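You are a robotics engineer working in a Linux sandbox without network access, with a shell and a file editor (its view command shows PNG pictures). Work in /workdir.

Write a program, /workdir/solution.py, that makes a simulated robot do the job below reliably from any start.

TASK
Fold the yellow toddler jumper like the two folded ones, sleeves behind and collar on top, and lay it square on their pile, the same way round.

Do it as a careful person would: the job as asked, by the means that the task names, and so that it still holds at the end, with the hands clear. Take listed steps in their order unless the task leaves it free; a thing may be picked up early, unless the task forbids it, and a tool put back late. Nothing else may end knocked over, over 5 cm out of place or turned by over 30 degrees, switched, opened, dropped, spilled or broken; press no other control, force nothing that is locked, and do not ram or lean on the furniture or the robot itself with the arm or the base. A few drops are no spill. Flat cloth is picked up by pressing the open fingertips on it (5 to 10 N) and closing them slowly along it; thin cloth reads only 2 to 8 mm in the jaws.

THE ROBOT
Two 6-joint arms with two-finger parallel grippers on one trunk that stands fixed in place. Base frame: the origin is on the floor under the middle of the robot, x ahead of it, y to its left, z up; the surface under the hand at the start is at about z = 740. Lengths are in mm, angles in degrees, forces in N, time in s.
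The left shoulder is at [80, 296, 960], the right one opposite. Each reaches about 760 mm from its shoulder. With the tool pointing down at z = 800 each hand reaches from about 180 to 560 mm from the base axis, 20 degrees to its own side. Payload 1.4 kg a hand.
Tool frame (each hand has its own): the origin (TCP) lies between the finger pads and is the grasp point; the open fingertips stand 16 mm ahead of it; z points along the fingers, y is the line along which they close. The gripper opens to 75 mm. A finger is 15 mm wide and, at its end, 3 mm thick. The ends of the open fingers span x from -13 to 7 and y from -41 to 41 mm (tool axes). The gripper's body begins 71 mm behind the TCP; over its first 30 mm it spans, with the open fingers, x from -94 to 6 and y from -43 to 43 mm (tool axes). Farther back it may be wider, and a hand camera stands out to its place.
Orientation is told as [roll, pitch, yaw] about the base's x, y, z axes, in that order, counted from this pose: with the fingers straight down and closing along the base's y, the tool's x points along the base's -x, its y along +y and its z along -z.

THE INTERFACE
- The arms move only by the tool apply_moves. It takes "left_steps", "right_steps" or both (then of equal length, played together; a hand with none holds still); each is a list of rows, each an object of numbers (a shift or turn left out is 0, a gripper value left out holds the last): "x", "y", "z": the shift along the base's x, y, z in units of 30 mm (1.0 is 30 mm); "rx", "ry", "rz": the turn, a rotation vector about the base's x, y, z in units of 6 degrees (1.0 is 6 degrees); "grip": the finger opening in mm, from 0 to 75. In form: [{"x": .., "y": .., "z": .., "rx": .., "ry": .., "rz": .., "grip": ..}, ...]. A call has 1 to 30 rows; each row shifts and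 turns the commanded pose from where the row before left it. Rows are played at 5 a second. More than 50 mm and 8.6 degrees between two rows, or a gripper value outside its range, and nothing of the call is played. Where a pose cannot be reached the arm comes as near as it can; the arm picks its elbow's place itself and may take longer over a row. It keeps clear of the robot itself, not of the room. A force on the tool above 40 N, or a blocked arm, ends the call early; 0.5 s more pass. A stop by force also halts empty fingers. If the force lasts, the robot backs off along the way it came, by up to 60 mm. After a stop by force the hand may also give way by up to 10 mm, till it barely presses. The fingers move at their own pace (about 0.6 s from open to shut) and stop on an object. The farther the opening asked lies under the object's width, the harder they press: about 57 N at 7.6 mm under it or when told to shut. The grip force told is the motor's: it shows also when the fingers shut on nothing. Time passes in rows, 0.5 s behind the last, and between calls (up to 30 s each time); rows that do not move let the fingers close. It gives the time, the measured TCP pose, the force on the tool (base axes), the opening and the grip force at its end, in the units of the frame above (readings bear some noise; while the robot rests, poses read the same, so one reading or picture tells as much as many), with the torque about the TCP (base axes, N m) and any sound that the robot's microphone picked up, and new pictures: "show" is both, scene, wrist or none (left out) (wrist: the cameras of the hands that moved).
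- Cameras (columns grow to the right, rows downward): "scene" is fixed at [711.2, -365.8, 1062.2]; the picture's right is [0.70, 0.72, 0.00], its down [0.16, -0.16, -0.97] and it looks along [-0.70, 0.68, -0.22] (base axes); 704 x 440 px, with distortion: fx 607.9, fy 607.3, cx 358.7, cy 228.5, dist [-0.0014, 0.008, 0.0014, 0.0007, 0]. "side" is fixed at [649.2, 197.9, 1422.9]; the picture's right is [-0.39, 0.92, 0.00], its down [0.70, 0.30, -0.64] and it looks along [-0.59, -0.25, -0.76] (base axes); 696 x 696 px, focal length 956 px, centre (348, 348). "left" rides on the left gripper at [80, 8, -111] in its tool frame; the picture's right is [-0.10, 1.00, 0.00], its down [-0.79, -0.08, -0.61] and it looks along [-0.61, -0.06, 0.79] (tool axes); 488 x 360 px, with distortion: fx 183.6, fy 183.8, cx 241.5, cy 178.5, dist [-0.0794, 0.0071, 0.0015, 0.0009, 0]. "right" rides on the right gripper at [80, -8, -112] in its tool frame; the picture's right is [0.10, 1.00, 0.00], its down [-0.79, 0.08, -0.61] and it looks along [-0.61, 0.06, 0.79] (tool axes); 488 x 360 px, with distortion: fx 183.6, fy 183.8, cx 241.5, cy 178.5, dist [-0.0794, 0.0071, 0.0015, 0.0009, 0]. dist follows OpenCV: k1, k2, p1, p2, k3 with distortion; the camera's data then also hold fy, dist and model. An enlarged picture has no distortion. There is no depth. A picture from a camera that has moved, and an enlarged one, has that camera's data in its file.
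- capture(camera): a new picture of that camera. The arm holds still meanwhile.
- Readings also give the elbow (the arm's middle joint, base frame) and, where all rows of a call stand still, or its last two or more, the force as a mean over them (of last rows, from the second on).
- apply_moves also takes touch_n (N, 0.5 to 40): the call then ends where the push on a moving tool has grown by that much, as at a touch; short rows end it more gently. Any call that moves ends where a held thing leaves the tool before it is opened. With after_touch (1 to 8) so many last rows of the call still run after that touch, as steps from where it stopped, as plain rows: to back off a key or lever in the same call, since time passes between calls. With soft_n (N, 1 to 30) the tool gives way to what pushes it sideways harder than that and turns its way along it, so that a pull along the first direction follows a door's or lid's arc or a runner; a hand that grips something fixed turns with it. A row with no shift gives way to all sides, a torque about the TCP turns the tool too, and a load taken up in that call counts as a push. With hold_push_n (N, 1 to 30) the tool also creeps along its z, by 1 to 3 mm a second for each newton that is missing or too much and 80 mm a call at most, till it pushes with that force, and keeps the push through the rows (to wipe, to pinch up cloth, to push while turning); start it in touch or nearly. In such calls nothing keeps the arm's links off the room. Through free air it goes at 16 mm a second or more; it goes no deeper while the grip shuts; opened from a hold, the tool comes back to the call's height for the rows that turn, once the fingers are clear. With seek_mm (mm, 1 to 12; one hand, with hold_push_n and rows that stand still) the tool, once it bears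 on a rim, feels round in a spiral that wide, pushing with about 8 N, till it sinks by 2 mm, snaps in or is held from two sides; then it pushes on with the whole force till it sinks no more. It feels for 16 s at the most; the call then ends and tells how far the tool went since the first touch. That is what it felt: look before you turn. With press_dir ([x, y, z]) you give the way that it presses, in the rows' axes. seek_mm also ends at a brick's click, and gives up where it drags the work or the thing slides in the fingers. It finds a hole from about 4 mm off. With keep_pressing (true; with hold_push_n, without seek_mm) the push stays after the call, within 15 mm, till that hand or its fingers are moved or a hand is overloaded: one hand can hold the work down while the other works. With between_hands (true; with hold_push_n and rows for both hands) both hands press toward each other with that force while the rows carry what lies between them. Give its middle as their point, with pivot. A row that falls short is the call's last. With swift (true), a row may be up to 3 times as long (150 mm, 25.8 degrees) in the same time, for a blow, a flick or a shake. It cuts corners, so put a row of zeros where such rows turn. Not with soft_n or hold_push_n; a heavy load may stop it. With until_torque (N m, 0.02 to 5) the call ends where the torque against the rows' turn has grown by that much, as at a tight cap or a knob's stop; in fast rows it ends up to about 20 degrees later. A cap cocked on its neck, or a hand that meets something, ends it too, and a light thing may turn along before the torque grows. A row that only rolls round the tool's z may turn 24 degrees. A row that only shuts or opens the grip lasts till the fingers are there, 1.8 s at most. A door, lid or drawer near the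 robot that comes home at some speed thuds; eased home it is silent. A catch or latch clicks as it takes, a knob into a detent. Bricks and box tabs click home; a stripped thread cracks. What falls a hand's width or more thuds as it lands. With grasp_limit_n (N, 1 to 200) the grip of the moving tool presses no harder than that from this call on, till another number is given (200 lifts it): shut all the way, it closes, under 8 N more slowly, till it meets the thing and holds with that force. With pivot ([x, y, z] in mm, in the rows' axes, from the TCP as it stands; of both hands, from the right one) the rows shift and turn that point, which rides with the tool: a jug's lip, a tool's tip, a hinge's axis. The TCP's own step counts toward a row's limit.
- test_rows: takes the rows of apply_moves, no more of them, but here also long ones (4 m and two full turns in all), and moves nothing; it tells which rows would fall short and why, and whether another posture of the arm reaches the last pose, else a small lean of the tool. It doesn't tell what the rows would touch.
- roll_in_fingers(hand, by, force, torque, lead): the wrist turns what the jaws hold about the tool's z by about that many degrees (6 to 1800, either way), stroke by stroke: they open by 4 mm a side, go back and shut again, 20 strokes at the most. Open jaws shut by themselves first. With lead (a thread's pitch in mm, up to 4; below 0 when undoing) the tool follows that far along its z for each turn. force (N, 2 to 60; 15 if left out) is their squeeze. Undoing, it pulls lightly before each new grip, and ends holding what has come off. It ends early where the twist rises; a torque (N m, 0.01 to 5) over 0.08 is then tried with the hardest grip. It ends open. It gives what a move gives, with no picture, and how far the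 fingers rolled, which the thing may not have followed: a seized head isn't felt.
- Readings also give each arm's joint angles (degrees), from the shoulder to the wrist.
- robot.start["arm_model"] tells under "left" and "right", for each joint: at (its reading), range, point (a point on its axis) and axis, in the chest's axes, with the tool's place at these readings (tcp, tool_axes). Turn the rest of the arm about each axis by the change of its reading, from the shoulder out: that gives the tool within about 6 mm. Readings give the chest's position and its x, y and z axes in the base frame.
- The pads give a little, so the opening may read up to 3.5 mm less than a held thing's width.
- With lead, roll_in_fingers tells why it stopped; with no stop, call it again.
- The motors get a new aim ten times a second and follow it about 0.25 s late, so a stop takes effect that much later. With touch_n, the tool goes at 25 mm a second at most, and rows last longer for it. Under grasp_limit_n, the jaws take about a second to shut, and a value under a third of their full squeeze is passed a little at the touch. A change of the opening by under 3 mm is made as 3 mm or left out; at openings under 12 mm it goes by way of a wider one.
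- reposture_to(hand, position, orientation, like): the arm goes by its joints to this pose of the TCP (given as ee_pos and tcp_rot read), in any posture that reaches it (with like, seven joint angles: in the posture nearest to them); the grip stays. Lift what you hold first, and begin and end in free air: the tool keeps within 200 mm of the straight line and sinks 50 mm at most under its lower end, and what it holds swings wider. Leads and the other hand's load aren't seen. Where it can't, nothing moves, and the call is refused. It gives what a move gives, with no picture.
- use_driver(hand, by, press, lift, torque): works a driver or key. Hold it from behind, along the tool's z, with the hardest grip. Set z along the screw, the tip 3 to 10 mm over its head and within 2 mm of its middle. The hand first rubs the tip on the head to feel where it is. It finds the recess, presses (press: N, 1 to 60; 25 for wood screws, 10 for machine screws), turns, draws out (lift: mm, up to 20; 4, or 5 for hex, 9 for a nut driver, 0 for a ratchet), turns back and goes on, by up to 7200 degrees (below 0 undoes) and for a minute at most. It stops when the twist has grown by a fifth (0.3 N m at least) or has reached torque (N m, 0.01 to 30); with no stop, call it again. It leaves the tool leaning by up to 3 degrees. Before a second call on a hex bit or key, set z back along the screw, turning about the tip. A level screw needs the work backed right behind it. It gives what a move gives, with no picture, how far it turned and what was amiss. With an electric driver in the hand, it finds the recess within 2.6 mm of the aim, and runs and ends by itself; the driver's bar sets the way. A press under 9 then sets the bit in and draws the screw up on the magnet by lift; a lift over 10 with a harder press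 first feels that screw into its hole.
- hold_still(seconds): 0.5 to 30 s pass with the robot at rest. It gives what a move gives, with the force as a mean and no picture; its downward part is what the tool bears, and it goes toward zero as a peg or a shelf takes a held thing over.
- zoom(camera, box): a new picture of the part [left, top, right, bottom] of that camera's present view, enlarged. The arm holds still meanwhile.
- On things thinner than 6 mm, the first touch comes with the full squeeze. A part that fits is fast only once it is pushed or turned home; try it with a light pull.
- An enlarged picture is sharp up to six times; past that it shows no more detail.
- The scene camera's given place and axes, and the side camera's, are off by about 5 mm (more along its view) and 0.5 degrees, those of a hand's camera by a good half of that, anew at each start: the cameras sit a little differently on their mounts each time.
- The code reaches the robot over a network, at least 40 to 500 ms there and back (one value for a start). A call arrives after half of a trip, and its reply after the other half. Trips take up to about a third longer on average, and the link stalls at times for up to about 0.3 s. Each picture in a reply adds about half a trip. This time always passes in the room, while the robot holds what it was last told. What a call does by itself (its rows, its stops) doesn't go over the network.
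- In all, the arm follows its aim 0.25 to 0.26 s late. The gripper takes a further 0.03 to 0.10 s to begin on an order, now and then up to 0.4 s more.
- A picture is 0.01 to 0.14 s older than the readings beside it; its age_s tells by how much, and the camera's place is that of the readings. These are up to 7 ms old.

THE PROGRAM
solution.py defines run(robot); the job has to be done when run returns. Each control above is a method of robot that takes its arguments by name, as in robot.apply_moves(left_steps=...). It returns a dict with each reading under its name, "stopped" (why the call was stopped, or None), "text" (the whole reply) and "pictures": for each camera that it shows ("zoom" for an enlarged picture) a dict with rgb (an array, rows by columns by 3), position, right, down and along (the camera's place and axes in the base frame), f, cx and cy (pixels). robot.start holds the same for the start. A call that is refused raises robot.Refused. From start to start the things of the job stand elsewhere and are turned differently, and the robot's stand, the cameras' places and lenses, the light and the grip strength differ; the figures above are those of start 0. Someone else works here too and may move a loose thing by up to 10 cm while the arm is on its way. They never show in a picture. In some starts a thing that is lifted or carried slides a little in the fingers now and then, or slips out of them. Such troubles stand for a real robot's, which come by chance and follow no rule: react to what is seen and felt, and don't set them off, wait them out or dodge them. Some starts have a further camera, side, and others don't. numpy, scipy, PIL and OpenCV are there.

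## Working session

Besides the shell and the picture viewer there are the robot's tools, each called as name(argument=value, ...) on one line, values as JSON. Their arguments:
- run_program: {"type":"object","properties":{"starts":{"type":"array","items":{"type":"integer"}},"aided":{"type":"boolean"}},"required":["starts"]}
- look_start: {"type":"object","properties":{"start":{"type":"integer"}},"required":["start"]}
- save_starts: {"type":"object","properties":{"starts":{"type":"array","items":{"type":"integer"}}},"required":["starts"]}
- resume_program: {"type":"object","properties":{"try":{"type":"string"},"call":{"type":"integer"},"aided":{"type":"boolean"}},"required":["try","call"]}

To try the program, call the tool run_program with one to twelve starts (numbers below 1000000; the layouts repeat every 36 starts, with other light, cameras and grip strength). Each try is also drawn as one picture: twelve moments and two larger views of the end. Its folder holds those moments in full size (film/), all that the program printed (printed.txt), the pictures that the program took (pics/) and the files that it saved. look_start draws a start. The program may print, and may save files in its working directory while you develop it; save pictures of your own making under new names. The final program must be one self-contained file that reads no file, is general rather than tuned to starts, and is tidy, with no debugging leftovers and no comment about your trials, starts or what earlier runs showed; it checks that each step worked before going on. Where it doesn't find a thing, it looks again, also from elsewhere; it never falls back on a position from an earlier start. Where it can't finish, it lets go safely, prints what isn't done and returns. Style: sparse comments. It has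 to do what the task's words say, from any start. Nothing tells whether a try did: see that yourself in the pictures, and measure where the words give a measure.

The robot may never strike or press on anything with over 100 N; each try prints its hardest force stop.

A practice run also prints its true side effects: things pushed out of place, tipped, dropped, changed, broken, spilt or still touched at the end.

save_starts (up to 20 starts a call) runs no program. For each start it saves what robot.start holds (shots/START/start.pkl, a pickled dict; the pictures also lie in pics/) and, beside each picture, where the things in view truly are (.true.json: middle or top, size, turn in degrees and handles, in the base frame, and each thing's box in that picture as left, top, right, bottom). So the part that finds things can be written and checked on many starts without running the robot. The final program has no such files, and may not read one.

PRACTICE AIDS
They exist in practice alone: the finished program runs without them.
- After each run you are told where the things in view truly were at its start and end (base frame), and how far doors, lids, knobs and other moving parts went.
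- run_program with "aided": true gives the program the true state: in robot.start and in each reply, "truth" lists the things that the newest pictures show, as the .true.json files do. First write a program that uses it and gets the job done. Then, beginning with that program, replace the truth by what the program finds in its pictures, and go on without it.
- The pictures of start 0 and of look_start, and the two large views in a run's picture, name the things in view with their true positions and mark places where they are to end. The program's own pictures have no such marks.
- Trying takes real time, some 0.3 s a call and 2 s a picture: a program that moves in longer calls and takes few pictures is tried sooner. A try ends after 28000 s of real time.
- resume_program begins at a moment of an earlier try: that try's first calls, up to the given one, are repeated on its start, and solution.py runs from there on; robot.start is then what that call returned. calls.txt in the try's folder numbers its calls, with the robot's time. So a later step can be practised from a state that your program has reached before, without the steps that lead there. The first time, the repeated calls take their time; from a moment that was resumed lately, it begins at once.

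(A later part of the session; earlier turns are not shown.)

```bash
cd /workdir; python3 -c "
import json,pickle,glob
for i in range(36):
    th={}
    for c in ['scene','side','left','right']:
        try: t=json.load(open(f'shots/{i}/pics/000_{c}.true.json'))
        except: continue
        for x in t['things']:
            x=dict(x); x.pop('box',None)
            th[(x['name'],tuple(x['centre']))]=x
    s=pickle.load(open(f'shots/{i}/start.pkl','rb'))
    print(i, list(s['pictures']), s['left_ee_pos'], s['right_ee_pos'], s['chest position'])
    for x in th.values(): print('    ',x)
"
```

```text
0 ['scene', 'right', 'left', 'side'] [318.0, 234.2, 997.3] [325.2, -79.3, 951.0] [0.0, 0.3, 960.0]
     {'name': 'yellow toddler jumper', 'centre': [359.0, 101.0, 742.0], 'corners': [[257.0, -253.0, 742.0], [443.0, -146.0, 741.0], [444.0, 347.0, 741.0], [259.0, 455.0, 742.0]], 'top_z': 750.0, 'own_corners': [[259.0, 454.0, 746.0], [257.0, -252.0, 746.0], [500.0, -64.0, 741.0], [501.0, 265.0, 741.0]], 'lies_open': 1.0, 'neck': [542.0, 100.0, 742.0]}
     {'name': 'folded toddler jumper', 'centre': [302.0, -454.0, 778.0], 'size': [184.0, 183.0, 26.0], 'yaw': -89.0, 'tilt': 0, 'foot_top_z': [766.0, 791.0]}
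     {'name': 'folded toddler jumper', 'centre': [296.0, -447.0, 753.0], 'size': [184.0, 183.0, 26.0], 'yaw': -91.0, 'tilt': 0, 'foot_top_z': [739.0, 767.0]}
1 ['scene', 'right', 'left', 'side'] [265.4, 60.7, 997.1] [329.4, -214.5, 953.3] [0.0, 0.0, 960.0]
     {'name': 'yellow toddler jumper', 'centre': [442.0, 12.0, 742.0], 'corners': [[512.0, -239.0, 741.0], [541.0, 253.0, 741.0], [362.0, 371.0, 742.0], [320.0, -335.0, 742.0]], 'top_z': 750.0, 'own_corners': [[362.0, 371.0, 746.0], [320.0, -334.0, 746.0], [574.0, -160.0, 741.0], [593.0, 168.0, 741.0]], 'lies_open': 1.0, 'neck': [625.0, 1.0, 742.0]}
     {'name': 'folded toddler jumper', 'centre': [352.0, -554.0, 778.0], 'size': [184.0, 183.0, 26.0], 'yaw': -89.0, 'tilt': 0, 'foot_top_z': [766.0, 791.0]}
     {'name': 'folded toddler jumper', 'centre': [346.0, -547.0, 753.0], 'size': [184.0, 183.0, 26.0], 'yaw': -91.0, 'tilt': 0, 'foot_top_z': [739.0, 767.0]}
2 ['scene', 'right', 'left', 'side'] [360.1, 163.6, 951.7] [257.1, -91.4, 1008.0] [-0.1, 0.1, 960.0]
     {'name': 'yellow toddler jumper', 'centre': [430.0, 66.0, 742.0], 'corners': [[346.0, -292.0, 742.0], [526.0, -176.0, 741.0], [503.0, 317.0, 741.0], [313.0, 415.0, 742.0]], 'top_z': 750.0, 'own_corners': [[313.0, 414.0, 746.0], [346.0, -291.0, 746.0], [579.0, -91.0, 741.0], [564.0, 237.0, 741.0]], 'lies_open': 1.0, 'neck': [613.0, 75.0, 742.0]}
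3 ['scene', 'right', 'left', 'side'] [271.5, 34.2, 952.7] [306.3, -249.3, 1016.2] [-0.0, 0.1, 960.1]
     {'name': 'yellow toddler jumper', 'centre': [466.0, -47.0, 742.0], 'corners': [[362.0, -400.0, 742.0], [549.0, -294.0, 741.0], [553.0, 199.0, 741.0], [368.0, 307.0, 742.0]], 'top_z': 750.0, 'own_corners': [[368.0, 307.0, 746.0], [363.0, -399.0, 746.0], [606.0, -212.0, 741.0], [609.0, 116.0, 741.0]], 'lies_open': 1.0, 'neck': [649.0, -48.0, 742.0]}
     {'name': 'folded toddler jumper', 'centre': [352.0, -604.0, 778.0], 'size': [184.0, 183.0, 26.0], 'yaw': -89.0, 'tilt': 0, 'foot_top_z': [766.0, 791.0]}
     {'name': 'folded toddler jumper', 'centre': [346.0, -597.0, 753.0], 'size': [184.0, 183.0, 26.0], 'yaw': -91.0, 'tilt': 0, 'foot_top_z': [739.0, 767.0]}
4 ['scene', 'right', 'left', 'side'] [263.7, 75.4, 991.3] [300.4, -147.6, 988.9] [-0.0, 0.0, 960.0]
     {'name': 'yellow toddler jumper', 'centre': [441.0, 1.0, 742.0], 'corners': [[519.0, -248.0, 741.0], [533.0, 245.0, 741.0], [350.0, 357.0, 742.0], [330.0, -350.0, 742.0]], 'top_z': 750.0, 'own_corners': [[350.0, 357.0, 746.0], [330.0, -349.0, 746.0], [578.0, -167.0, 741.0], [587.0, 161.0, 741.0]], 'lies_open': 1.0, 'neck': [624.0, -4.0, 742.0]}
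5 ['scene', 'right', 'left', 'side'] [315.9, 111.9, 952.8] [319.7, -100.0, 951.8] [0.3, 0.0, 959.8]
     {'name': 'yellow toddler jumper', 'centre': [380.0, 68.0, 742.0], 'corners': [[451.0, -183.0, 741.0], [479.0, 310.0, 741.0], [299.0, 427.0, 742.0], [259.0, -279.0, 742.0]], 'top_z': 750.0, 'own_corners': [[299.0, 426.0, 746.0], [260.0, -279.0, 746.0], [512.0, -104.0, 741.0], [531.0, 224.0, 741.0]], 'lies_open': 1.0, 'neck': [563.0, 58.0, 742.0]}
     {'name': 'folded toddler jumper', 'centre': [302.0, -504.0, 778.0], 'size': [184.0, 183.0, 26.0], 'yaw': -89.0, 'tilt': 0, 'foot_top_z': [766.0, 791.0]}
     {'name': 'folded toddler jumper', 'centre': [296.0, -497.0, 753.0], 'size': [184.0, 183.0, 26.0], 'yaw': -91.0, 'tilt': 0, 'foot_top_z': [739.0, 767.0]}
6 ['scene', 'right', 'left', 'side'] [269.2, 50.6, 952.8] [334.1, -212.1, 951.8] [0.0, -0.0, 960.0]
     {'name': 'yellow toddler jumper', 'centre': [463.0, -100.0, 742.0], 'corners': [[362.0, -454.0, 742.0], [548.0, -347.0, 741.0], [548.0, 147.0, 741.0], [362.0, 254.0, 742.0]], 'top_z': 750.0, 'own_corners': [[362.0, 253.0, 746.0], [362.0, -453.0, 746.0], [605.0, -265.0, 741.0], [605.0, 64.0, 741.0]], 'lies_open': 1.0, 'neck': [646.0, -100.0, 742.0]}
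     {'name': 'folded toddler jumper', 'centre': [402.0, -604.0, 778.0], 'size': [184.0, 183.0, 26.0], 'yaw': -89.0, 'tilt': 0, 'foot_top_z': [766.0, 791.0]}
     {'name': 'folded toddler jumper', 'centre': [396.0, -597.0, 753.0], 'size': [184.0, 183.0, 26.0], 'yaw': -91.0, 'tilt': 0, 'foot_top_z': [739.0, 767.0]}
7 ['scene', 'right', 'left', 'side'] [351.5, 176.5, 950.7] [267.3, -52.5, 951.6] [-0.1, 0.2, 960.0]
     {'name': 'yellow toddler jumper', 'centre': [413.0, 50.0, 742.0], 'corners': [[312.0, -304.0, 742.0], [498.0, -197.0, 741.0], [498.0, 297.0, 741.0], [312.0, 404.0, 742.0]], 'top_z': 750.0, 'own_corners': [[312.0, 403.0, 746.0], [312.0, -303.0, 746.0], [555.0, -115.0, 741.0], [555.0, 214.0, 741.0]], 'lies_open': 1.0, 'neck': [596.0, 50.0, 742.0]}
8 ['scene', 'right', 'left', 'side'] [353.1, 179.2, 952.4] [302.1, -141.5, 998.9] [-0.1, -0.0, 960.0]
     {'name': 'yellow toddler jumper', 'centre': [413.0, 0.0, 742.0], 'corners': [[312.0, -354.0, 742.0], [498.0, -247.0, 741.0], [498.0, 247.0, 741.0], [312.0, 354.0, 742.0]], 'top_z': 750.0, 'own_corners': [[312.0, 353.0, 746.0], [312.0, -353.0, 746.0], [555.0, -165.0, 741.0], [555.0, 164.0, 741.0]], 'lies_open': 1.0, 'neck': [596.0, 0.0, 742.0]}
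     {'name': 'folded toddler jumper', 'centre': [352.0, -504.0, 778.0], 'size': [184.0, 183.0, 26.0], 'yaw': -89.0, 'tilt': 0, 'foot_top_z': [766.0, 791.0]}
     {'name': 'folded toddler jumper', 'centre': [346.0, -497.0, 753.0], 'size': [184.0, 183.0, 26.0], 'yaw': -91.0, 'tilt': 0, 'foot_top_z': [739.0, 767.0]}
9 ['scene', 'right', 'left', 'side'] [268.4, 52.2, 982.3] [309.9, -243.9, 952.0] [0.0, -0.1, 960.0]
     {'name': 'yellow toddler jumper', 'centre': [363.0, -100.0, 742.0], 'corners': [[262.0, -454.0, 742.0], [448.0, -347.0, 741.0], [448.0, 147.0, 741.0], [262.0, 254.0, 742.0]], 'top_z': 750.0, 'own_corners': [[262.0, 253.0, 746.0], [262.0, -453.0, 746.0], [505.0, -264.0, 741.0], [505.0, 64.0, 741.0]], 'lies_open': 1.0, 'neck': [546.0, -100.0, 742.0]}
     {'name': 'folded toddler jumper', 'centre': [302.0, -604.0, 778.0], 'size': [184.0, 183.0, 26.0], 'yaw': -89.0, 'tilt': 0, 'foot_top_z': [766.0, 791.0]}
     {'name': 'folded toddler jumper', 'centre': [296.0, -597.0, 753.0], 'size': [184.0, 183.0, 26.0], 'yaw': -91.0, 'tilt': 0, 'foot_top_z': [739.0, 767.0]}
10 ['scene', 'right', 'left', 'side'] [312.5, 120.1, 951.6] [325.5, -223.7, 951.9] [-0.1, 0.0, 960.0]
     {'name': 'yellow toddler jumper', 'centre': [463.0, -50.0, 742.0], 'corners': [[362.0, -404.0, 742.0], [548.0, -297.0, 741.0], [548.0, 197.0, 741.0], [362.0, 304.0, 742.0]], 'top_z': 750.0, 'own_corners': [[362.0, 303.0, 746.0], [362.0, -403.0, 746.0], [605.0, -215.0, 741.0], [605.0, 114.0, 741.0]], 'lies_open': 1.0, 'neck': [646.0, -50.0, 742.0]}
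     {'name': 'folded toddler jumper', 'centre': [402.0, -554.0, 778.0], 'size': [184.0, 183.0, 26.0], 'yaw': -89.0, 'tilt': 0, 'foot_top_z': [766.0, 791.0]}
     {'name': 'folded toddler jumper', 'centre': [396.0, -547.0, 753.0], 'size': [184.0, 183.0, 26.0], 'yaw': -91.0, 'tilt': 0, 'foot_top_z': [739.0, 767.0]}
11 ['scene', 'right', 'left', 'side'] [319.3, 231.2, 991.8] [262.0, -73.0, 981.8] [-0.0, 0.1, 960.0]
     {'name': 'yellow toddler jumper', 'centre': [363.0, 50.0, 742.0], 'corners': [[262.0, -304.0, 742.0], [448.0, -197.0, 741.0], [448.0, 297.0, 741.0], [262.0, 404.0, 742.0]], 'top_z': 750.0, 'own_corners': [[262.0, 403.0, 746.0], [262.0, -303.0, 746.0], [505.0, -114.0, 741.0], [505.0, 214.0, 741.0]], 'lies_open': 1.0, 'neck': [546.0, 50.0, 742.0]}
     {'name': 'folded toddler jumper', 'centre': [302.0, -454.0, 778.0], 'size': [184.0, 183.0, 26.0], 'yaw': -89.0, 'tilt': 0, 'foot_top_z': [766.0, 791.0]}
     {'name': 'folded toddler jumper', 'centre': [296.0, -447.0, 753.0], 'size': [184.0, 183.0, 26.0], 'yaw': -91.0, 'tilt': 0, 'foot_top_z': [739.0, 767.0]}
12 ['scene', 'right', 'left', 'side'] [298.9, 149.2, 1001.3] [263.9, -58.5, 994.1] [0.1, -0.0, 959.9]
     {'name': 'yellow toddler jumper', 'centre': [463.0, 50.0, 742.0], 'corners': [[362.0, -304.0, 742.0], [548.0, -197.0, 741.0], [548.0, 297.0, 741.0], [362.0, 404.0, 742.0]], 'top_z': 750.0, 'own_corners': [[362.0, 403.0, 746.0], [362.0, -303.0, 746.0], [605.0, -115.0, 741.0], [605.0, 214.0, 741.0]], 'lies_open': 1.0, 'neck': [646.0, 50.0, 742.0]}
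13 ['scene', 'right', 'left', 'side'] [318.1, 100.8, 975.2] [321.2, -229.4, 952.0] [-0.1, -0.1, 960.0]
     {'name': 'yellow toddler jumper', 'centre': [413.0, -50.0, 742.0], 'corners': [[312.0, -404.0, 742.0], [498.0, -297.0, 741.0], [498.0, 197.0, 741.0], [312.0, 304.0, 742.0]], 'top_z': 750.0, 'own_corners': [[312.0, 303.0, 746.0], [312.0, -403.0, 746.0], [555.0, -215.0, 741.0], [555.0, 114.0, 741.0]], 'lies_open': 1.0, 'neck': [596.0, -50.0, 742.0]}
     {'name': 'folded toddler jumper', 'centre': [352.0, -554.0, 778.0], 'size': [184.0, 183.0, 26.0], 'yaw': -89.0, 'tilt': 0, 'foot_top_z': [766.0, 791.0]}
     {'name': 'folded toddler jumper', 'centre': [346.0, -547.0, 753.0], 'size': [184.0, 183.0, 26.0], 'yaw': -91.0, 'tilt': 0, 'foot_top_z': [739.0, 767.0]}
14 ['scene', 'right', 'left', 'side'] [264.8, 57.4, 975.1] [319.9, -232.6, 1021.1] [-0.1, -0.1, 960.0]
     {'name': 'yellow toddler jumper', 'centre': [363.0, -50.0, 742.0], 'corners': [[262.0, -404.0, 742.0], [448.0, -297.0, 741.0], [448.0, 197.0, 741.0], [262.0, 304.0, 742.0]], 'top_z': 750.0, 'own_corners': [[262.0, 303.0, 746.0], [262.0, -403.0, 746.0], [505.0, -214.0, 741.0], [505.0, 114.0, 741.0]], 'lies_open': 1.0, 'neck': [546.0, -50.0, 742.0]}
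     {'name': 'folded toddler jumper', 'centre': [302.0, -554.0, 778.0], 'size': [184.0, 183.0, 26.0], 'yaw': -89.0, 'tilt': 0, 'foot_top_z': [766.0, 791.0]}
     {'name': 'folded toddler jumper', 'centre': [296.0, -547.0, 753.0], 'size': [184.0, 183.0, 26.0], 'yaw': -91.0, 'tilt': 0, 'foot_top_z': [739.0, 767.0]}
15 ['scene', 'right', 'left', 'side'] [320.9, 89.3, 952.4] [296.5, -259.2, 952.1] [-0.2, -0.1, 959.8]
     {'name': 'yellow toddler jumper', 'centre': [463.0, -100.0, 742.0], 'corners': [[362.0, -454.0, 742.0], [548.0, -347.0, 741.0], [548.0, 147.0, 741.0], [362.0, 254.0, 742.0]], 'top_z': 750.0, 'own_corners': [[362.0, 253.0, 746.0], [362.0, -453.0, 746.0], [605.0, -265.0, 741.0], [605.0, 64.0, 741.0]], 'lies_open': 1.0, 'neck': [646.0, -100.0, 742.0]}
     {'name': 'folded toddler jumper', 'centre': [402.0, -604.0, 778.0], 'size': [184.0, 183.0, 26.0], 'yaw': -89.0, 'tilt': 0, 'foot_top_z': [766.0, 791.0]}
     {'name': 'folded toddler jumper', 'centre': [396.0, -597.0, 753.0], 'size': [184.0, 183.0, 26.0], 'yaw': -91.0, 'tilt': 0, 'foot_top_z': [739.0, 767.0]}
16 ['scene', 'right', 'left', 'side'] [350.6, 183.9, 951.6] [325.8, -77.0, 951.3] [0.0, 0.0, 959.9]
     {'name': 'yellow toddler jumper', 'centre': [413.0, 50.0, 742.0], 'corners': [[312.0, -304.0, 742.0], [498.0, -197.0, 741.0], [498.0, 297.0, 741.0], [312.0, 404.0, 742.0]], 'top_z': 750.0, 'own_corners': [[312.0, 403.0, 746.0], [312.0, -303.0, 746.0], [555.0, -115.0, 741.0], [555.0, 214.0, 741.0]], 'lies_open': 1.0, 'neck': [596.0, 50.0, 742.0]}
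     {'name': 'folded toddler jumper', 'centre': [352.0, -454.0, 778.0], 'size': [184.0, 183.0, 26.0], 'yaw': -89.0, 'tilt': 0, 'foot_top_z': [766.0, 791.0]}
     {'name': 'folded toddler jumper', 'centre': [346.0, -447.0, 753.0], 'size': [184.0, 183.0, 26.0], 'yaw': -91.0, 'tilt': 0, 'foot_top_z': [739.0, 767.0]}
17 ['scene', 'right', 'left', 'side'] [258.9, 84.2, 989.4] [308.1, -129.8, 952.4] [0.1, -0.0, 960.0]
     {'name': 'yellow toddler jumper', 'centre': [413.0, 0.0, 742.0], 'corners': [[312.0, -354.0, 742.0], [498.0, -247.0, 741.0], [498.0, 247.0, 741.0], [312.0, 354.0, 742.0]], 'top_z': 750.0, 'own_corners': [[312.0, 353.0, 746.0], [312.0, -353.0, 746.0], [555.0, -165.0, 741.0], [555.0, 164.0, 741.0]], 'lies_open': 1.0, 'neck': [596.0, 0.0, 742.0]}
     {'name': 'folded toddler jumper', 'centre': [352.0, -504.0, 778.0], 'size': [184.0, 183.0, 26.0], 'yaw': -89.0, 'tilt': 0, 'foot_top_z': [766.0, 791.0]}
     {'name': 'folded toddler jumper', 'centre': [346.0, -497.0, 753.0], 'size': [184.0, 183.0, 26.0], 'yaw': -91.0, 'tilt': 0, 'foot_top_z': [739.0, 767.0]}
18 ['scene', 'right', 'left', 'side'] [269.5, 34.2, 953.1] [332.1, -214.1, 982.5] [-0.0, 0.1, 960.1]
     {'name': 'yellow toddler jumper', 'centre': [363.0, -100.0, 742.0], 'corners': [[262.0, -454.0, 742.0], [448.0, -347.0, 741.0], [448.0, 147.0, 741.0], [262.0, 254.0, 742.0]], 'top_z': 750.0, 'own_corners': [[262.0, 253.0, 746.0], [262.0, -453.0, 746.0], [505.0, -264.0, 741.0], [505.0, 64.0, 741.0]], 'lies_open': 1.0, 'neck': [546.0, -100.0, 742.0]}
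     {'name': 'folded toddler jumper', 'centre': [302.0, -604.0, 778.0], 'size': [184.0, 183.0, 26.0], 'yaw': -89.0, 'tilt': 0, 'foot_top_z': [766.0, 791.0]}
     {'name': 'folded toddler jumper', 'centre': [296.0, -597.0, 753.0], 'size': [184.0, 183.0, 26.0], 'yaw': -91.0, 'tilt': 0, 'foot_top_z': [739.0, 767.0]}
19 ['scene', 'right', 'left', 'side'] [324.3, 75.4, 952.6] [325.0, -219.5, 998.9] [0.0, -0.1, 959.9]
     {'name': 'yellow toddler jumper', 'centre': [463.0, -50.0, 742.0], 'corners': [[362.0, -404.0, 742.0], [548.0, -297.0, 741.0], [548.0, 197.0, 741.0], [362.0, 304.0, 742.0]], 'top_z': 750.0, 'own_corners': [[362.0, 303.0, 746.0], [362.0, -403.0, 746.0], [605.0, -215.0, 741.0], [605.0, 114.0, 741.0]], 'lies_open': 1.0, 'neck': [646.0, -50.0, 742.0]}
     {'name': 'folded toddler jumper', 'centre': [402.0, -554.0, 778.0], 'size': [184.0, 183.0, 26.0], 'yaw': -89.0, 'tilt': 0, 'foot_top_z': [766.0, 791.0]}
     {'name': 'folded toddler jumper', 'centre': [396.0, -547.0, 753.0], 'size': [184.0, 183.0, 26.0], 'yaw': -91.0, 'tilt': 0, 'foot_top_z': [739.0, 767.0]}
20 ['scene', 'right', 'left', 'side'] [351.8, 244.7, 972.0] [319.8, -99.5, 951.4] [0.1, 0.1, 960.0]
     {'name': 'yellow toddler jumper', 'centre': [363.0, 50.0, 742.0], 'corners': [[262.0, -304.0, 742.0], [448.0, -197.0, 741.0], [448.0, 297.0, 741.0], [262.0, 404.0, 742.0]], 'top_z': 750.0, 'own_corners': [[262.0, 403.0, 746.0], [262.0, -303.0, 746.0], [505.0, -114.0, 741.0], [505.0, 214.0, 741.0]], 'lies_open': 1.0, 'neck': [546.0, 50.0, 742.0]}
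     {'name': 'folded toddler jumper', 'centre': [302.0, -454.0, 778.0], 'size': [184.0, 183.0, 26.0], 'yaw': -89.0, 'tilt': 0, 'foot_top_z': [766.0, 791.0]}
     {'name': 'folded toddler jumper', 'centre': [296.0, -447.0, 753.0], 'size': [184.0, 183.0, 26.0], 'yaw': -91.0, 'tilt': 0, 'foot_top_z': [739.0, 767.0]}
21 ['scene', 'right', 'left', 'side'] [304.9, 136.1, 1002.1] [318.4, -98.1, 951.7] [0.1, -0.1, 959.8]
     {'name': 'yellow toddler jumper', 'centre': [463.0, 50.0, 742.0], 'corners': [[362.0, -304.0, 742.0], [548.0, -197.0, 741.0], [548.0, 297.0, 741.0], [362.0, 404.0, 742.0]], 'top_z': 750.0, 'own_corners': [[362.0, 403.0, 746.0], [362.0, -303.0, 746.0], [605.0, -114.0, 741.0], [605.0, 214.0, 741.0]], 'lies_open': 1.0, 'neck': [646.0, 50.0, 742.0]}
     {'name': 'folded toddler jumper', 'centre': [402.0, -454.0, 778.0], 'size': [184.0, 183.0, 26.0], 'yaw': -89.0, 'tilt': 0, 'foot_top_z': [766.0, 791.0]}
     {'name': 'folded toddler jumper', 'centre': [396.0, -446.0, 753.0], 'size': [184.0, 183.0, 26.0], 'yaw': -91.0, 'tilt': 0, 'foot_top_z': [739.0, 767.0]}
22 ['scene', 'right', 'left', 'side'] [322.6, 82.0, 952.7] [358.0, -164.4, 951.6] [-0.0, 0.0, 959.9]
     {'name': 'yellow toddler jumper', 'centre': [413.0, -50.0, 742.0], 'corners': [[312.0, -404.0, 742.0], [498.0, -297.0, 741.0], [498.0, 197.0, 741.0], [312.0, 304.0, 742.0]], 'top_z': 750.0, 'own_corners': [[312.0, 303.0, 746.0], [312.0, -403.0, 746.0], [555.0, -215.0, 741.0], [555.0, 114.0, 741.0]], 'lies_open': 1.0, 'neck': [596.0, -50.0, 742.0]}
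     {'name': 'folded toddler jumper', 'centre': [352.0, -554.0, 778.0], 'size': [184.0, 183.0, 26.0], 'yaw': -89.0, 'tilt': 0, 'foot_top_z': [766.0, 791.0]}
     {'name': 'folded toddler jumper', 'centre': [346.0, -547.0, 753.0], 'size': [184.0, 183.0, 26.0], 'yaw': -91.0, 'tilt': 0, 'foot_top_z': [739.0, 767.0]}
23 ['scene', 'right', 'left', 'side'] [324.5, 83.4, 951.6] [375.5, -260.6, 951.1] [0.0, -0.1, 959.9]
     {'name': 'yellow toddler jumper', 'centre': [363.0, -50.0, 742.0], 'corners': [[262.0, -404.0, 742.0], [448.0, -297.0, 741.0], [448.0, 197.0, 741.0], [262.0, 304.0, 742.0]], 'top_z': 750.0, 'own_corners': [[262.0, 303.0, 746.0], [262.0, -403.0, 746.0], [505.0, -214.0, 741.0], [505.0, 114.0, 741.0]], 'lies_open': 1.0, 'neck': [546.0, -50.0, 742.0]}
     {'name': 'folded toddler jumper', 'centre': [302.0, -554.0, 778.0], 'size': [184.0, 183.0, 26.0], 'yaw': -89.0, 'tilt': 0, 'foot_top_z': [766.0, 791.0]}
     {'name': 'folded toddler jumper', 'centre': [296.0, -547.0, 753.0], 'size': [184.0, 183.0, 26.0], 'yaw': -91.0, 'tilt': 0, 'foot_top_z': [739.0, 767.0]}
24 ['scene', 'right', 'left', 'side'] [382.4, 194.6, 952.4] [346.5, -188.9, 951.4] [-0.1, -0.1, 960.0]
     {'name': 'yellow toddler jumper', 'centre': [413.0, 0.0, 742.0], 'corners': [[312.0, -354.0, 742.0], [498.0, -247.0, 741.0], [498.0, 247.0, 741.0], [312.0, 354.0, 742.0]], 'top_z': 750.0, 'own_corners': [[312.0, 353.0, 746.0], [312.0, -353.0, 746.0], [555.0, -165.0, 741.0], [555.0, 164.0, 741.0]], 'lies_open': 1.0, 'neck': [596.0, 0.0, 742.0]}
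     {'name': 'folded toddler jumper', 'centre': [352.0, -504.0, 778.0], 'size': [184.0, 183.0, 26.0], 'yaw': -89.0, 'tilt': 0, 'foot_top_z': [766.0, 791.0]}
     {'name': 'folded toddler jumper', 'centre': [346.0, -497.0, 753.0], 'size': [184.0, 183.0, 26.0], 'yaw': -91.0, 'tilt': 0, 'foot_top_z': [739.0, 767.0]}
25 ['scene', 'right', 'left', 'side'] [273.2, 11.6, 953.1] [317.2, -235.2, 974.6] [0.0, -0.0, 960.0]
     {'name': 'yellow toddler jumper', 'centre': [363.0, -100.0, 742.0], 'corners': [[262.0, -454.0, 742.0], [448.0, -347.0, 741.0], [448.0, 147.0, 741.0], [262.0, 254.0, 742.0]], 'top_z': 750.0, 'own_corners': [[262.0, 253.0, 746.0], [262.0, -453.0, 746.0], [505.0, -264.0, 741.0], [505.0, 64.0, 741.0]], 'lies_open': 1.0, 'neck': [546.0, -100.0, 742.0]}
     {'name': 'folded toddler jumper', 'centre': [302.0, -604.0, 778.0], 'size': [184.0, 183.0, 26.0], 'yaw': -89.0, 'tilt': 0, 'foot_top_z': [766.0, 791.0]}
     {'name': 'folded toddler jumper', 'centre': [296.0, -597.0, 753.0], 'size': [184.0, 183.0, 26.0], 'yaw': -91.0, 'tilt': 0, 'foot_top_z': [739.0, 767.0]}
26 ['scene', 'right', 'left', 'side'] [313.6, 117.6, 951.9] [340.1, -200.6, 951.6] [0.0, -0.1, 960.0]
     {'name': 'yellow toddler jumper', 'centre': [463.0, -50.0, 742.0], 'corners': [[362.0, -404.0, 742.0], [548.0, -297.0, 741.0], [548.0, 197.0, 741.0], [362.0, 304.0, 742.0]], 'top_z': 750.0, 'own_corners': [[362.0, 303.0, 746.0], [362.0, -403.0, 746.0], [605.0, -215.0, 741.0], [605.0, 114.0, 741.0]], 'lies_open': 1.0, 'neck': [646.0, -50.0, 742.0]}
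     {'name': 'folded toddler jumper', 'centre': [402.0, -554.0, 778.0], 'size': [184.0, 183.0, 26.0], 'yaw': -89.0, 'tilt': 0, 'foot_top_z': [766.0, 791.0]}
     {'name': 'folded toddler jumper', 'centre': [396.0, -547.0, 753.0], 'size': [184.0, 183.0, 26.0], 'yaw': -91.0, 'tilt': 0, 'foot_top_z': [739.0, 767.0]}
27 ['scene', 'right', 'left', 'side'] [300.4, 144.4, 1009.7] [327.5, -71.4, 951.0] [0.1, 0.1, 960.0]
     {'name': 'yellow toddler jumper', 'centre': [363.0, 50.0, 742.0], 'corners': [[262.0, -304.0, 742.0], [448.0, -197.0, 741.0], [448.0, 297.0, 741.0], [262.0, 404.0, 742.0]], 'top_z': 750.0, 'own_corners': [[262.0, 403.0, 746.0], [262.0, -303.0, 746.0], [505.0, -114.0, 741.0], [505.0, 214.0, 741.0]], 'lies_open': 1.0, 'neck': [546.0, 50.0, 742.0]}
     {'name': 'folded toddler jumper', 'centre': [302.0, -454.0, 778.0], 'size': [184.0, 183.0, 26.0], 'yaw': -89.0, 'tilt': 0, 'foot_top_z': [766.0, 791.0]}
     {'name': 'folded toddler jumper', 'centre': [296.0, -447.0, 753.0], 'size': [184.0, 183.0, 26.0], 'yaw': -91.0, 'tilt': 0, 'foot_top_z': [739.0, 767.0]}
28 ['scene', 'right', 'left', 'side'] [331.7, 215.2, 977.1] [256.1, -95.2, 1001.9] [0.1, 0.0, 960.0]
     {'name': 'yellow toddler jumper', 'centre': [463.0, 50.0, 742.0], 'corners': [[362.0, -304.0, 742.0], [548.0, -197.0, 741.0], [548.0, 297.0, 741.0], [362.0, 404.0, 742.0]], 'top_z': 750.0, 'own_corners': [[362.0, 403.0, 746.0], [362.0, -303.0, 746.0], [605.0, -115.0, 741.0], [605.0, 214.0, 741.0]], 'lies_open': 1.0, 'neck': [646.0, 50.0, 742.0]}
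     {'name': 'folded toddler jumper', 'centre': [402.0, -454.0, 778.0], 'size': [184.0, 183.0, 26.0], 'yaw': -89.0, 'tilt': 0, 'foot_top_z': [766.0, 791.0]}
     {'name': 'folded toddler jumper', 'centre': [396.0, -447.0, 753.0], 'size': [184.0, 183.0, 26.0], 'yaw': -91.0, 'tilt': 0, 'foot_top_z': [739.0, 767.0]}
29 ['scene', 'right', 'left', 'side'] [259.2, 84.9, 999.7] [346.7, -185.9, 951.6] [-0.1, 0.1, 959.9]
     {'name': 'yellow toddler jumper', 'centre': [413.0, -50.0, 742.0], 'corners': [[312.0, -404.0, 742.0], [498.0, -297.0, 741.0], [498.0, 197.0, 741.0], [312.0, 304.0, 742.0]], 'top_z': 750.0, 'own_corners': [[312.0, 303.0, 746.0], [312.0, -403.0, 746.0], [555.0, -215.0, 741.0], [555.0, 114.0, 741.0]], 'lies_open': 1.0, 'neck': [596.0, -50.0, 742.0]}
     {'name': 'folded toddler jumper', 'centre': [352.0, -554.0, 778.0], 'size': [184.0, 183.0, 26.0], 'yaw': -89.0, 'tilt': 0, 'foot_top_z': [766.0, 791.0]}
     {'name': 'folded toddler jumper', 'centre': [346.0, -547.0, 753.0], 'size': [184.0, 183.0, 26.0], 'yaw': -91.0, 'tilt': 0, 'foot_top_z': [739.0, 767.0]}
30 ['scene', 'right', 'left', 'side'] [270.2, 54.8, 996.2] [299.7, -147.1, 989.4] [-0.0, -0.1, 960.0]
     {'name': 'yellow toddler jumper', 'centre': [363.0, -50.0, 742.0], 'corners': [[262.0, -404.0, 742.0], [448.0, -297.0, 741.0], [448.0, 197.0, 741.0], [262.0, 304.0, 742.0]], 'top_z': 750.0, 'own_corners': [[262.0, 303.0, 746.0], [262.0, -403.0, 746.0], [505.0, -214.0, 741.0], [505.0, 114.0, 741.0]], 'lies_open': 1.0, 'neck': [546.0, -50.0, 742.0]}
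31 ['scene', 'right', 'left', 'side'] [339.9, 202.6, 951.7] [321.1, -91.3, 951.3] [-0.0, 0.1, 959.8]
     {'name': 'yellow toddler jumper', 'centre': [363.0, 50.0, 742.0], 'corners': [[262.0, -304.0, 742.0], [448.0, -197.0, 741.0], [448.0, 297.0, 741.0], [262.0, 404.0, 742.0]], 'top_z': 750.0, 'own_corners': [[262.0, 403.0, 746.0], [262.0, -303.0, 746.0], [505.0, -114.0, 741.0], [505.0, 214.0, 741.0]], 'lies_open': 1.0, 'neck': [546.0, 50.0, 742.0]}
     {'name': 'folded toddler jumper', 'centre': [302.0, -454.0, 778.0], 'size': [184.0, 183.0, 26.0], 'yaw': -89.0, 'tilt': 0, 'foot_top_z': [766.0, 791.0]}
     {'name': 'folded toddler jumper', 'centre': [296.0, -447.0, 753.0], 'size': [184.0, 183.0, 26.0], 'yaw': -91.0, 'tilt': 0, 'foot_top_z': [739.0, 767.0]}
32 ['scene', 'right', 'left', 'side'] [304.5, 136.8, 994.0] [315.0, -112.3, 971.8] [0.1, -0.1, 959.9]
     {'name': 'yellow toddler jumper', 'centre': [463.0, 50.0, 742.0], 'corners': [[362.0, -304.0, 742.0], [548.0, -197.0, 741.0], [548.0, 297.0, 741.0], [362.0, 404.0, 742.0]], 'top_z': 750.0, 'own_corners': [[362.0, 403.0, 746.0], [362.0, -303.0, 746.0], [605.0, -115.0, 741.0], [605.0, 214.0, 741.0]], 'lies_open': 1.0, 'neck': [646.0, 50.0, 742.0]}
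     {'name': 'folded toddler jumper', 'centre': [402.0, -454.0, 778.0], 'size': [184.0, 183.0, 26.0], 'yaw': -89.0, 'tilt': 0, 'foot_top_z': [766.0, 791.0]}
     {'name': 'folded toddler jumper', 'centre': [396.0, -447.0, 753.0], 'size': [184.0, 183.0, 26.0], 'yaw': -91.0, 'tilt': 0, 'foot_top_z': [739.0, 767.0]}
33 ['scene', 'right', 'left', 'side'] [258.6, 82.6, 1011.9] [294.7, -157.1, 1010.9] [-0.1, 0.0, 960.0]
     {'name': 'yellow toddler jumper', 'centre': [413.0, -50.0, 742.0], 'corners': [[312.0, -404.0, 742.0], [498.0, -297.0, 741.0], [498.0, 197.0, 741.0], [312.0, 304.0, 742.0]], 'top_z': 750.0, 'own_corners': [[312.0, 303.0, 746.0], [312.0, -403.0, 746.0], [555.0, -215.0, 741.0], [555.0, 114.0, 741.0]], 'lies_open': 1.0, 'neck': [596.0, -50.0, 742.0]}
34 ['scene', 'right', 'left', 'side'] [322.2, 82.8, 951.9] [363.8, -223.5, 977.5] [0.2, -0.0, 960.0]
     {'name': 'yellow toddler jumper', 'centre': [363.0, -50.0, 742.0], 'corners': [[262.0, -404.0, 742.0], [448.0, -297.0, 741.0], [448.0, 197.0, 741.0], [262.0, 304.0, 742.0]], 'top_z': 750.0, 'own_corners': [[262.0, 303.0, 746.0], [262.0, -403.0, 746.0], [505.0, -214.0, 741.0], [505.0, 114.0, 741.0]], 'lies_open': 1.0, 'neck': [546.0, -50.0, 742.0]}
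     {'name': 'folded toddler jumper', 'centre': [302.0, -554.0, 778.0], 'size': [184.0, 183.0, 26.0], 'yaw': -89.0, 'tilt': 0, 'foot_top_z': [766.0, 791.0]}
     {'name': 'folded toddler jumper', 'centre': [296.0, -546.0, 753.0], 'size': [184.0, 183.0, 26.0], 'yaw': -91.0, 'tilt': 0, 'foot_top_z': [739.0, 767.0]}
35 ['scene', 'right', 'left', 'side'] [271.2, 45.5, 952.6] [291.9, -162.8, 1011.8] [-0.2, 0.1, 960.0]
     {'name': 'yellow toddler jumper', 'centre': [363.0, -50.0, 742.0], 'corners': [[262.0, -404.0, 742.0], [448.0, -297.0, 741.0], [448.0, 197.0, 741.0], [262.0, 304.0, 742.0]], 'top_z': 750.0, 'own_corners': [[262.0, 303.0, 746.0], [262.0, -403.0, 746.0], [505.0, -214.0, 741.0], [505.0, 114.0, 741.0]], 'lies_open': 1.0, 'neck': [546.0, -50.0, 742.0]}
     {'name': 'folded toddler jumper', 'centre': [302.0, -554.0, 778.0], 'size': [184.0, 183.0, 26.0], 'yaw': -89.0, 'tilt': 0, 'foot_top_z': [766.0, 791.0]}
```

```bash
cd /workdir; mkdir -p v; python3 -c "
import pickle,cv2,numpy as np
for part in range(3):
    ims=[]
    for i in range(part*12,part*12+12):
        s=pickle.load(open(f'shots/{i}/start.pkl','rb'))
        a=np.hstack([s['pictures']['right']['rgb'][:260],s['pictures']['left']['rgb'][:260]]).copy()
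        cv2.putText(a,str(i),(5,250),0,1,(255,0,0),2)
        ims.append(a)
    m=np.vstack([np.hstack(ims[j:j+2]) for j in range(0,12,2)])
    cv2.imwrite(f'v/m{part}.png',m[:,:,::-1])
"
```

```text
(no output)
```

View /workdir/v/m0.png

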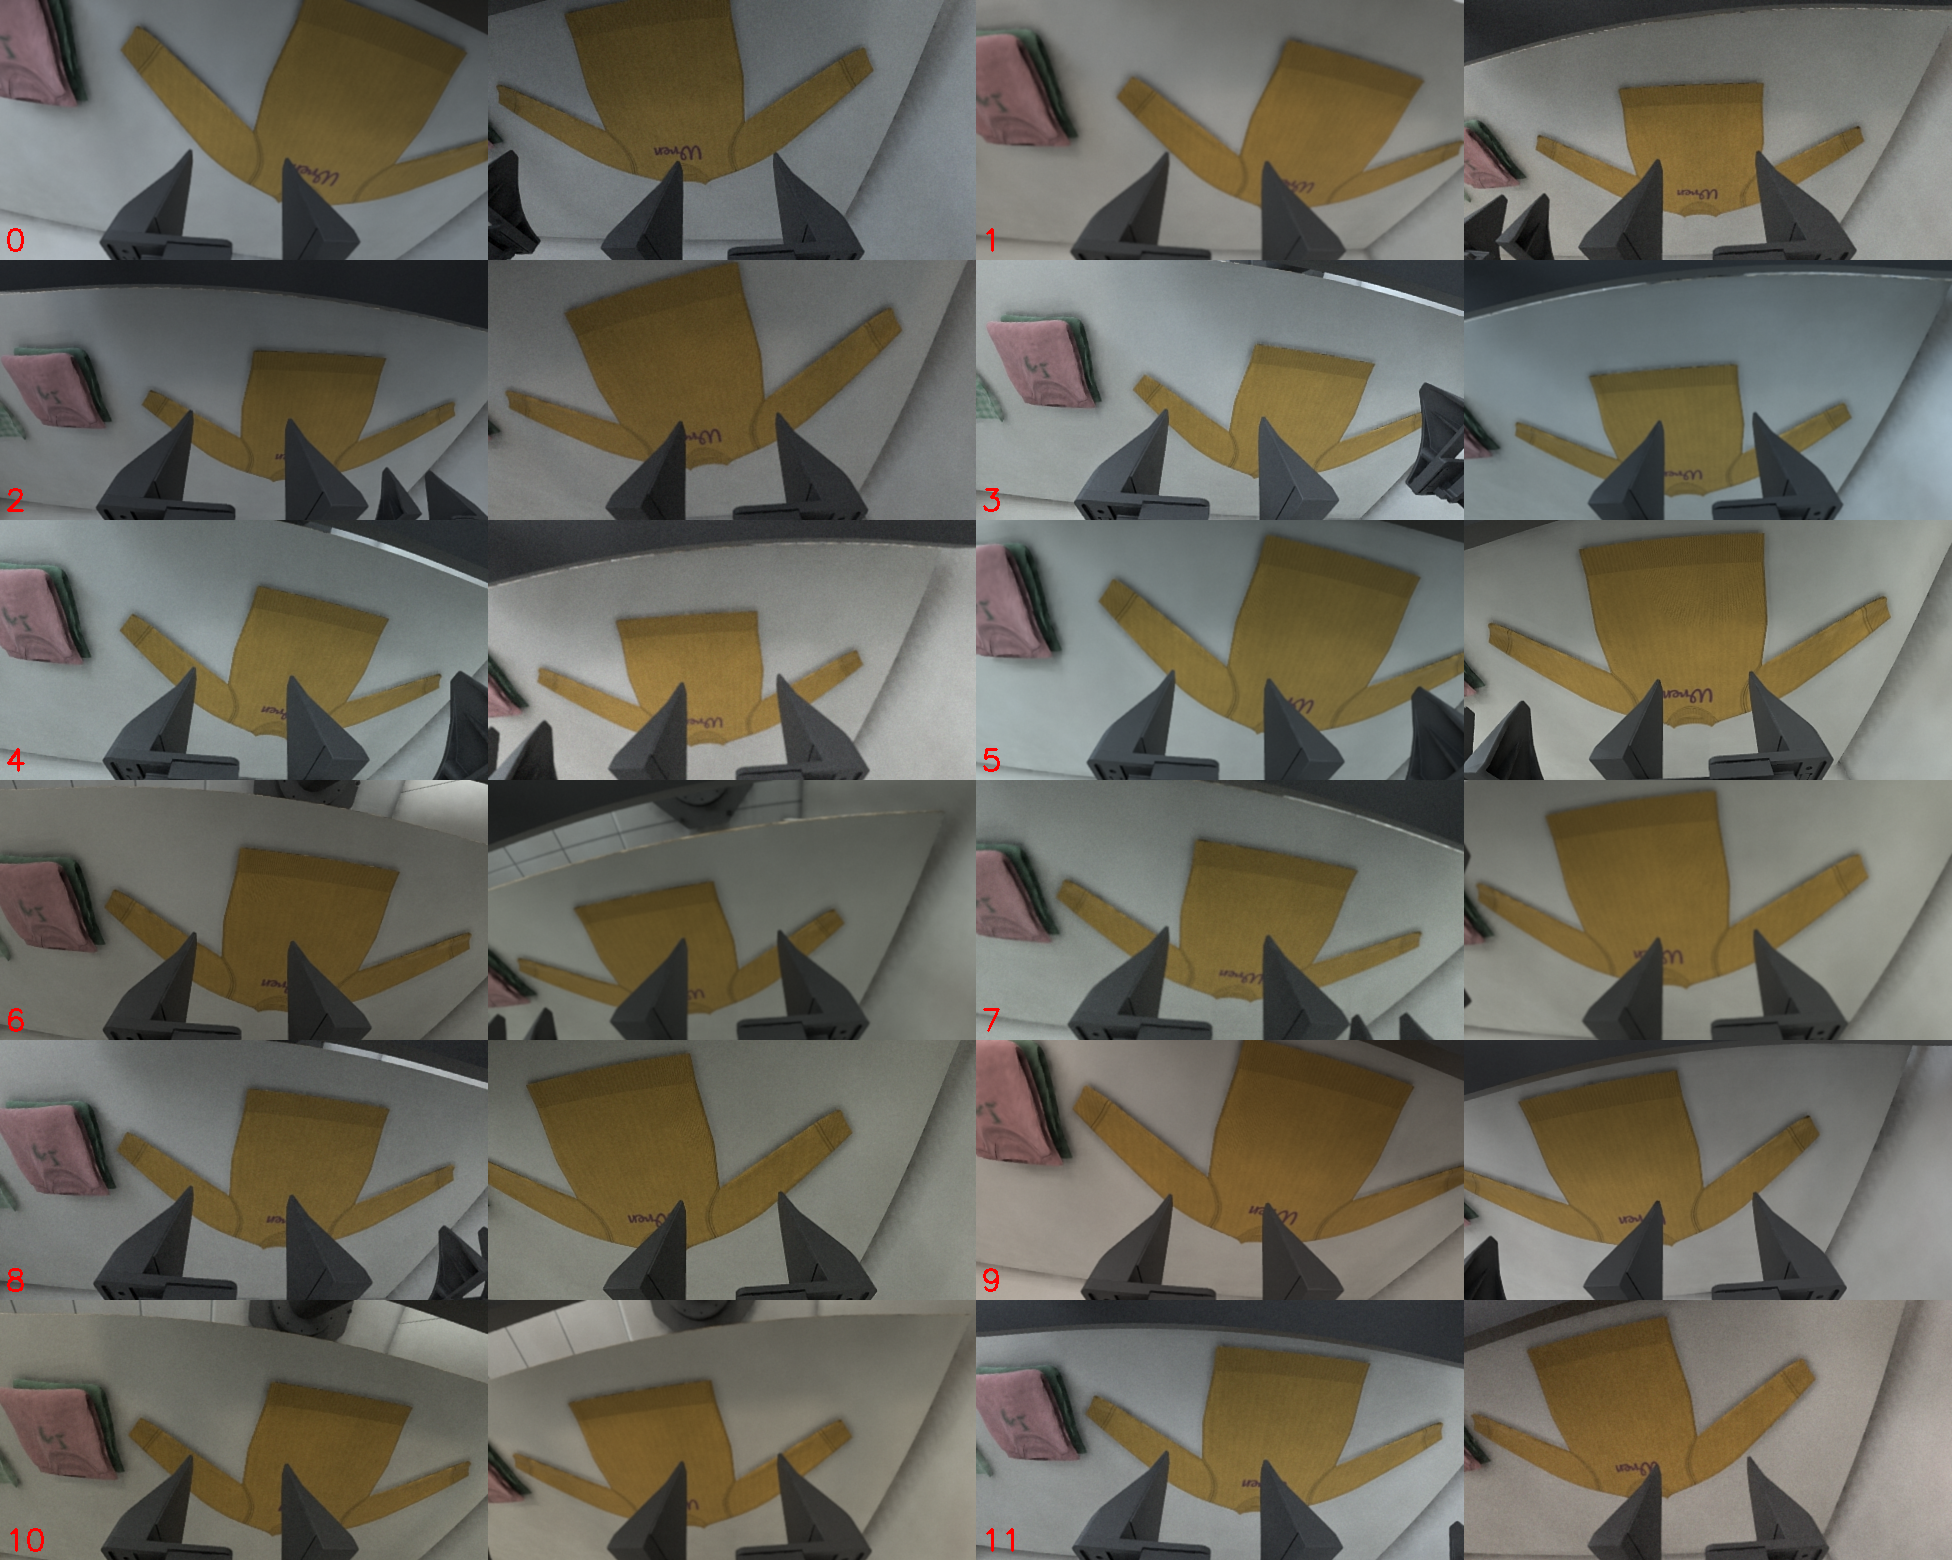

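```bash
mkdir -p /workdir/dev && cd /workdir/dev && cat > lib0.py <<'EOF'
import time, pickle
import numpy as np, cv2
from scipy.spatial.transform import Rotation as Rot, Slerp

R0 = np.diag([-1.0, 1.0, -1.0])
HANDS = ('left', 'right')

def rpy(r, p, y):
    return Rot.from_euler('xyz', [r, p, y], degrees=True).as_matrix() @ R0

def rotvec(R):
    return Rot.from_matrix(R).as_rotvec()

def expm(v):
    return cv2.Rodrigues(np.asarray(v, float))[0]

class Bot:
    def __init__(s, robot):
        s.r = robot
        s.last = robot.start
        s.cmd = {h: s.pose(h) for h in HANDS}
        s.log = []
    def pose(s, h):
        return np.array(s.last[h + '_ee_pos'], float), rpy(*s.last[h + '_tcp_rot'])
    def keep(s, res, tag):
        s.last = res
        s.log.append((tag, {k: v for k, v in res.items()}, {h: (s.cmd[h][0].copy(), s.cmd[h][1].copy()) for h in HANDS}))
        print(tag, 't=%.1f' % res['clock'], res['stopped'] or '')
        for h in HANDS:
            p, R = s.pose(h)
            print('   ', h, p, res[h + '_tcp_rot'], 'err', np.round(p - s.cmd[h][0], 1), np.round(np.degrees(rotvec(R @ s.cmd[h][1].T)), 1), 'F', res[h + '_ft_force'], 'w', res[h + '_grip_width'], res[h + '_grasp_force'])
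        return res
    def go(s, tag='', step=40, turn=7, n=None, grip=None, **kw):
        goals = {h: kw.pop(h) for h in HANDS if h in kw}
        need = 1
        for h, (p, R) in goals.items():
            need = max(need, np.linalg.norm(np.array(p) - s.cmd[h][0]) / step, np.degrees(np.linalg.norm(rotvec(R @ s.cmd[h][1].T))) / turn)
        n = max(n or 1, int(np.ceil(need)))
        rows = {}
        for h, (p, R) in goals.items():
            d = (np.array(p) - s.cmd[h][0]) / n / 30
            w = np.degrees(rotvec(R @ s.cmd[h][1].T)) / n / 6
            row = dict(zip(('x', 'y', 'z', 'rx', 'ry', 'rz'), map(float, [*d, *w])))
            if grip is not None: row['grip'] = grip
            rows[h + '_steps'] = [row] * n
            s.cmd[h] = (np.array(p, float), R)
        for i in range(0, n, 30):
            res = s.r.apply_moves(**{k: v[i:i + 30] for k, v in rows.items()}, **kw)
        return s.keep(res, tag)
    def snap(s, cam, tag='', box=None):
        res = s.r.zoom(camera=cam, box=box) if box else s.r.capture(camera=cam)
        s.log.append((tag, dict(res), None))
        return res
    def save(s):
        pickle.dump((s.r.start, s.log), open('log.pkl', 'wb'))
EOF
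cat > e1.py <<'EOF'
def run(robot):
    b = Bot(robot)
    t0 = time.time()
    b.go('up', left=([330, 250, 1120], rpy(0, 10, 0)), right=([330, -150, 1120], rpy(0, 10, 0)), show='both')
    print(time.time() - t0)
    print(b.last['text'])
    r = b.snap('right', 'z', [0, 0, 488, 360]); print({k: (v if k != 'rgb' else v.shape) for k, v in r['pictures']['zoom'].items()}); print(r['text'])
    r = b.snap('right', 'z', [122, 0, 366, 180]); print({k: (v if k != 'rgb' else v.shape) for k, v in r['pictures']['zoom'].items()})
    print(time.time() - t0)
    b.go('still', left=b.cmd['left'], right=b.cmd['right'], n=3)
    b.go('still', left=b.cmd['left'], right=b.cmd['right'], n=3)
    b.go('out', left=([330, 450, 1120], rpy(0, 10, 0)), right=([330, -500, 1120], rpy(0, 10, 0)), show='both')
    b.snap('side')
    b.go('low', left=([330, 450, 1000], rpy(0, -20, 0)), right=([330, -460, 900], rpy(0, 10, 0)), show='both')
    r = b.snap('right', 'z', [122, 0, 366, 180])
    b.go('back', left=([250, 300, 1050], rpy(0, 37, 0)), right=([250, -300, 1050], rpy(0, 37, 0)), show='both')
    print(time.time() - t0)
    b.save()
EOF
cat lib0.py e1.py > ../solution.py
```

```text
(no output)
```

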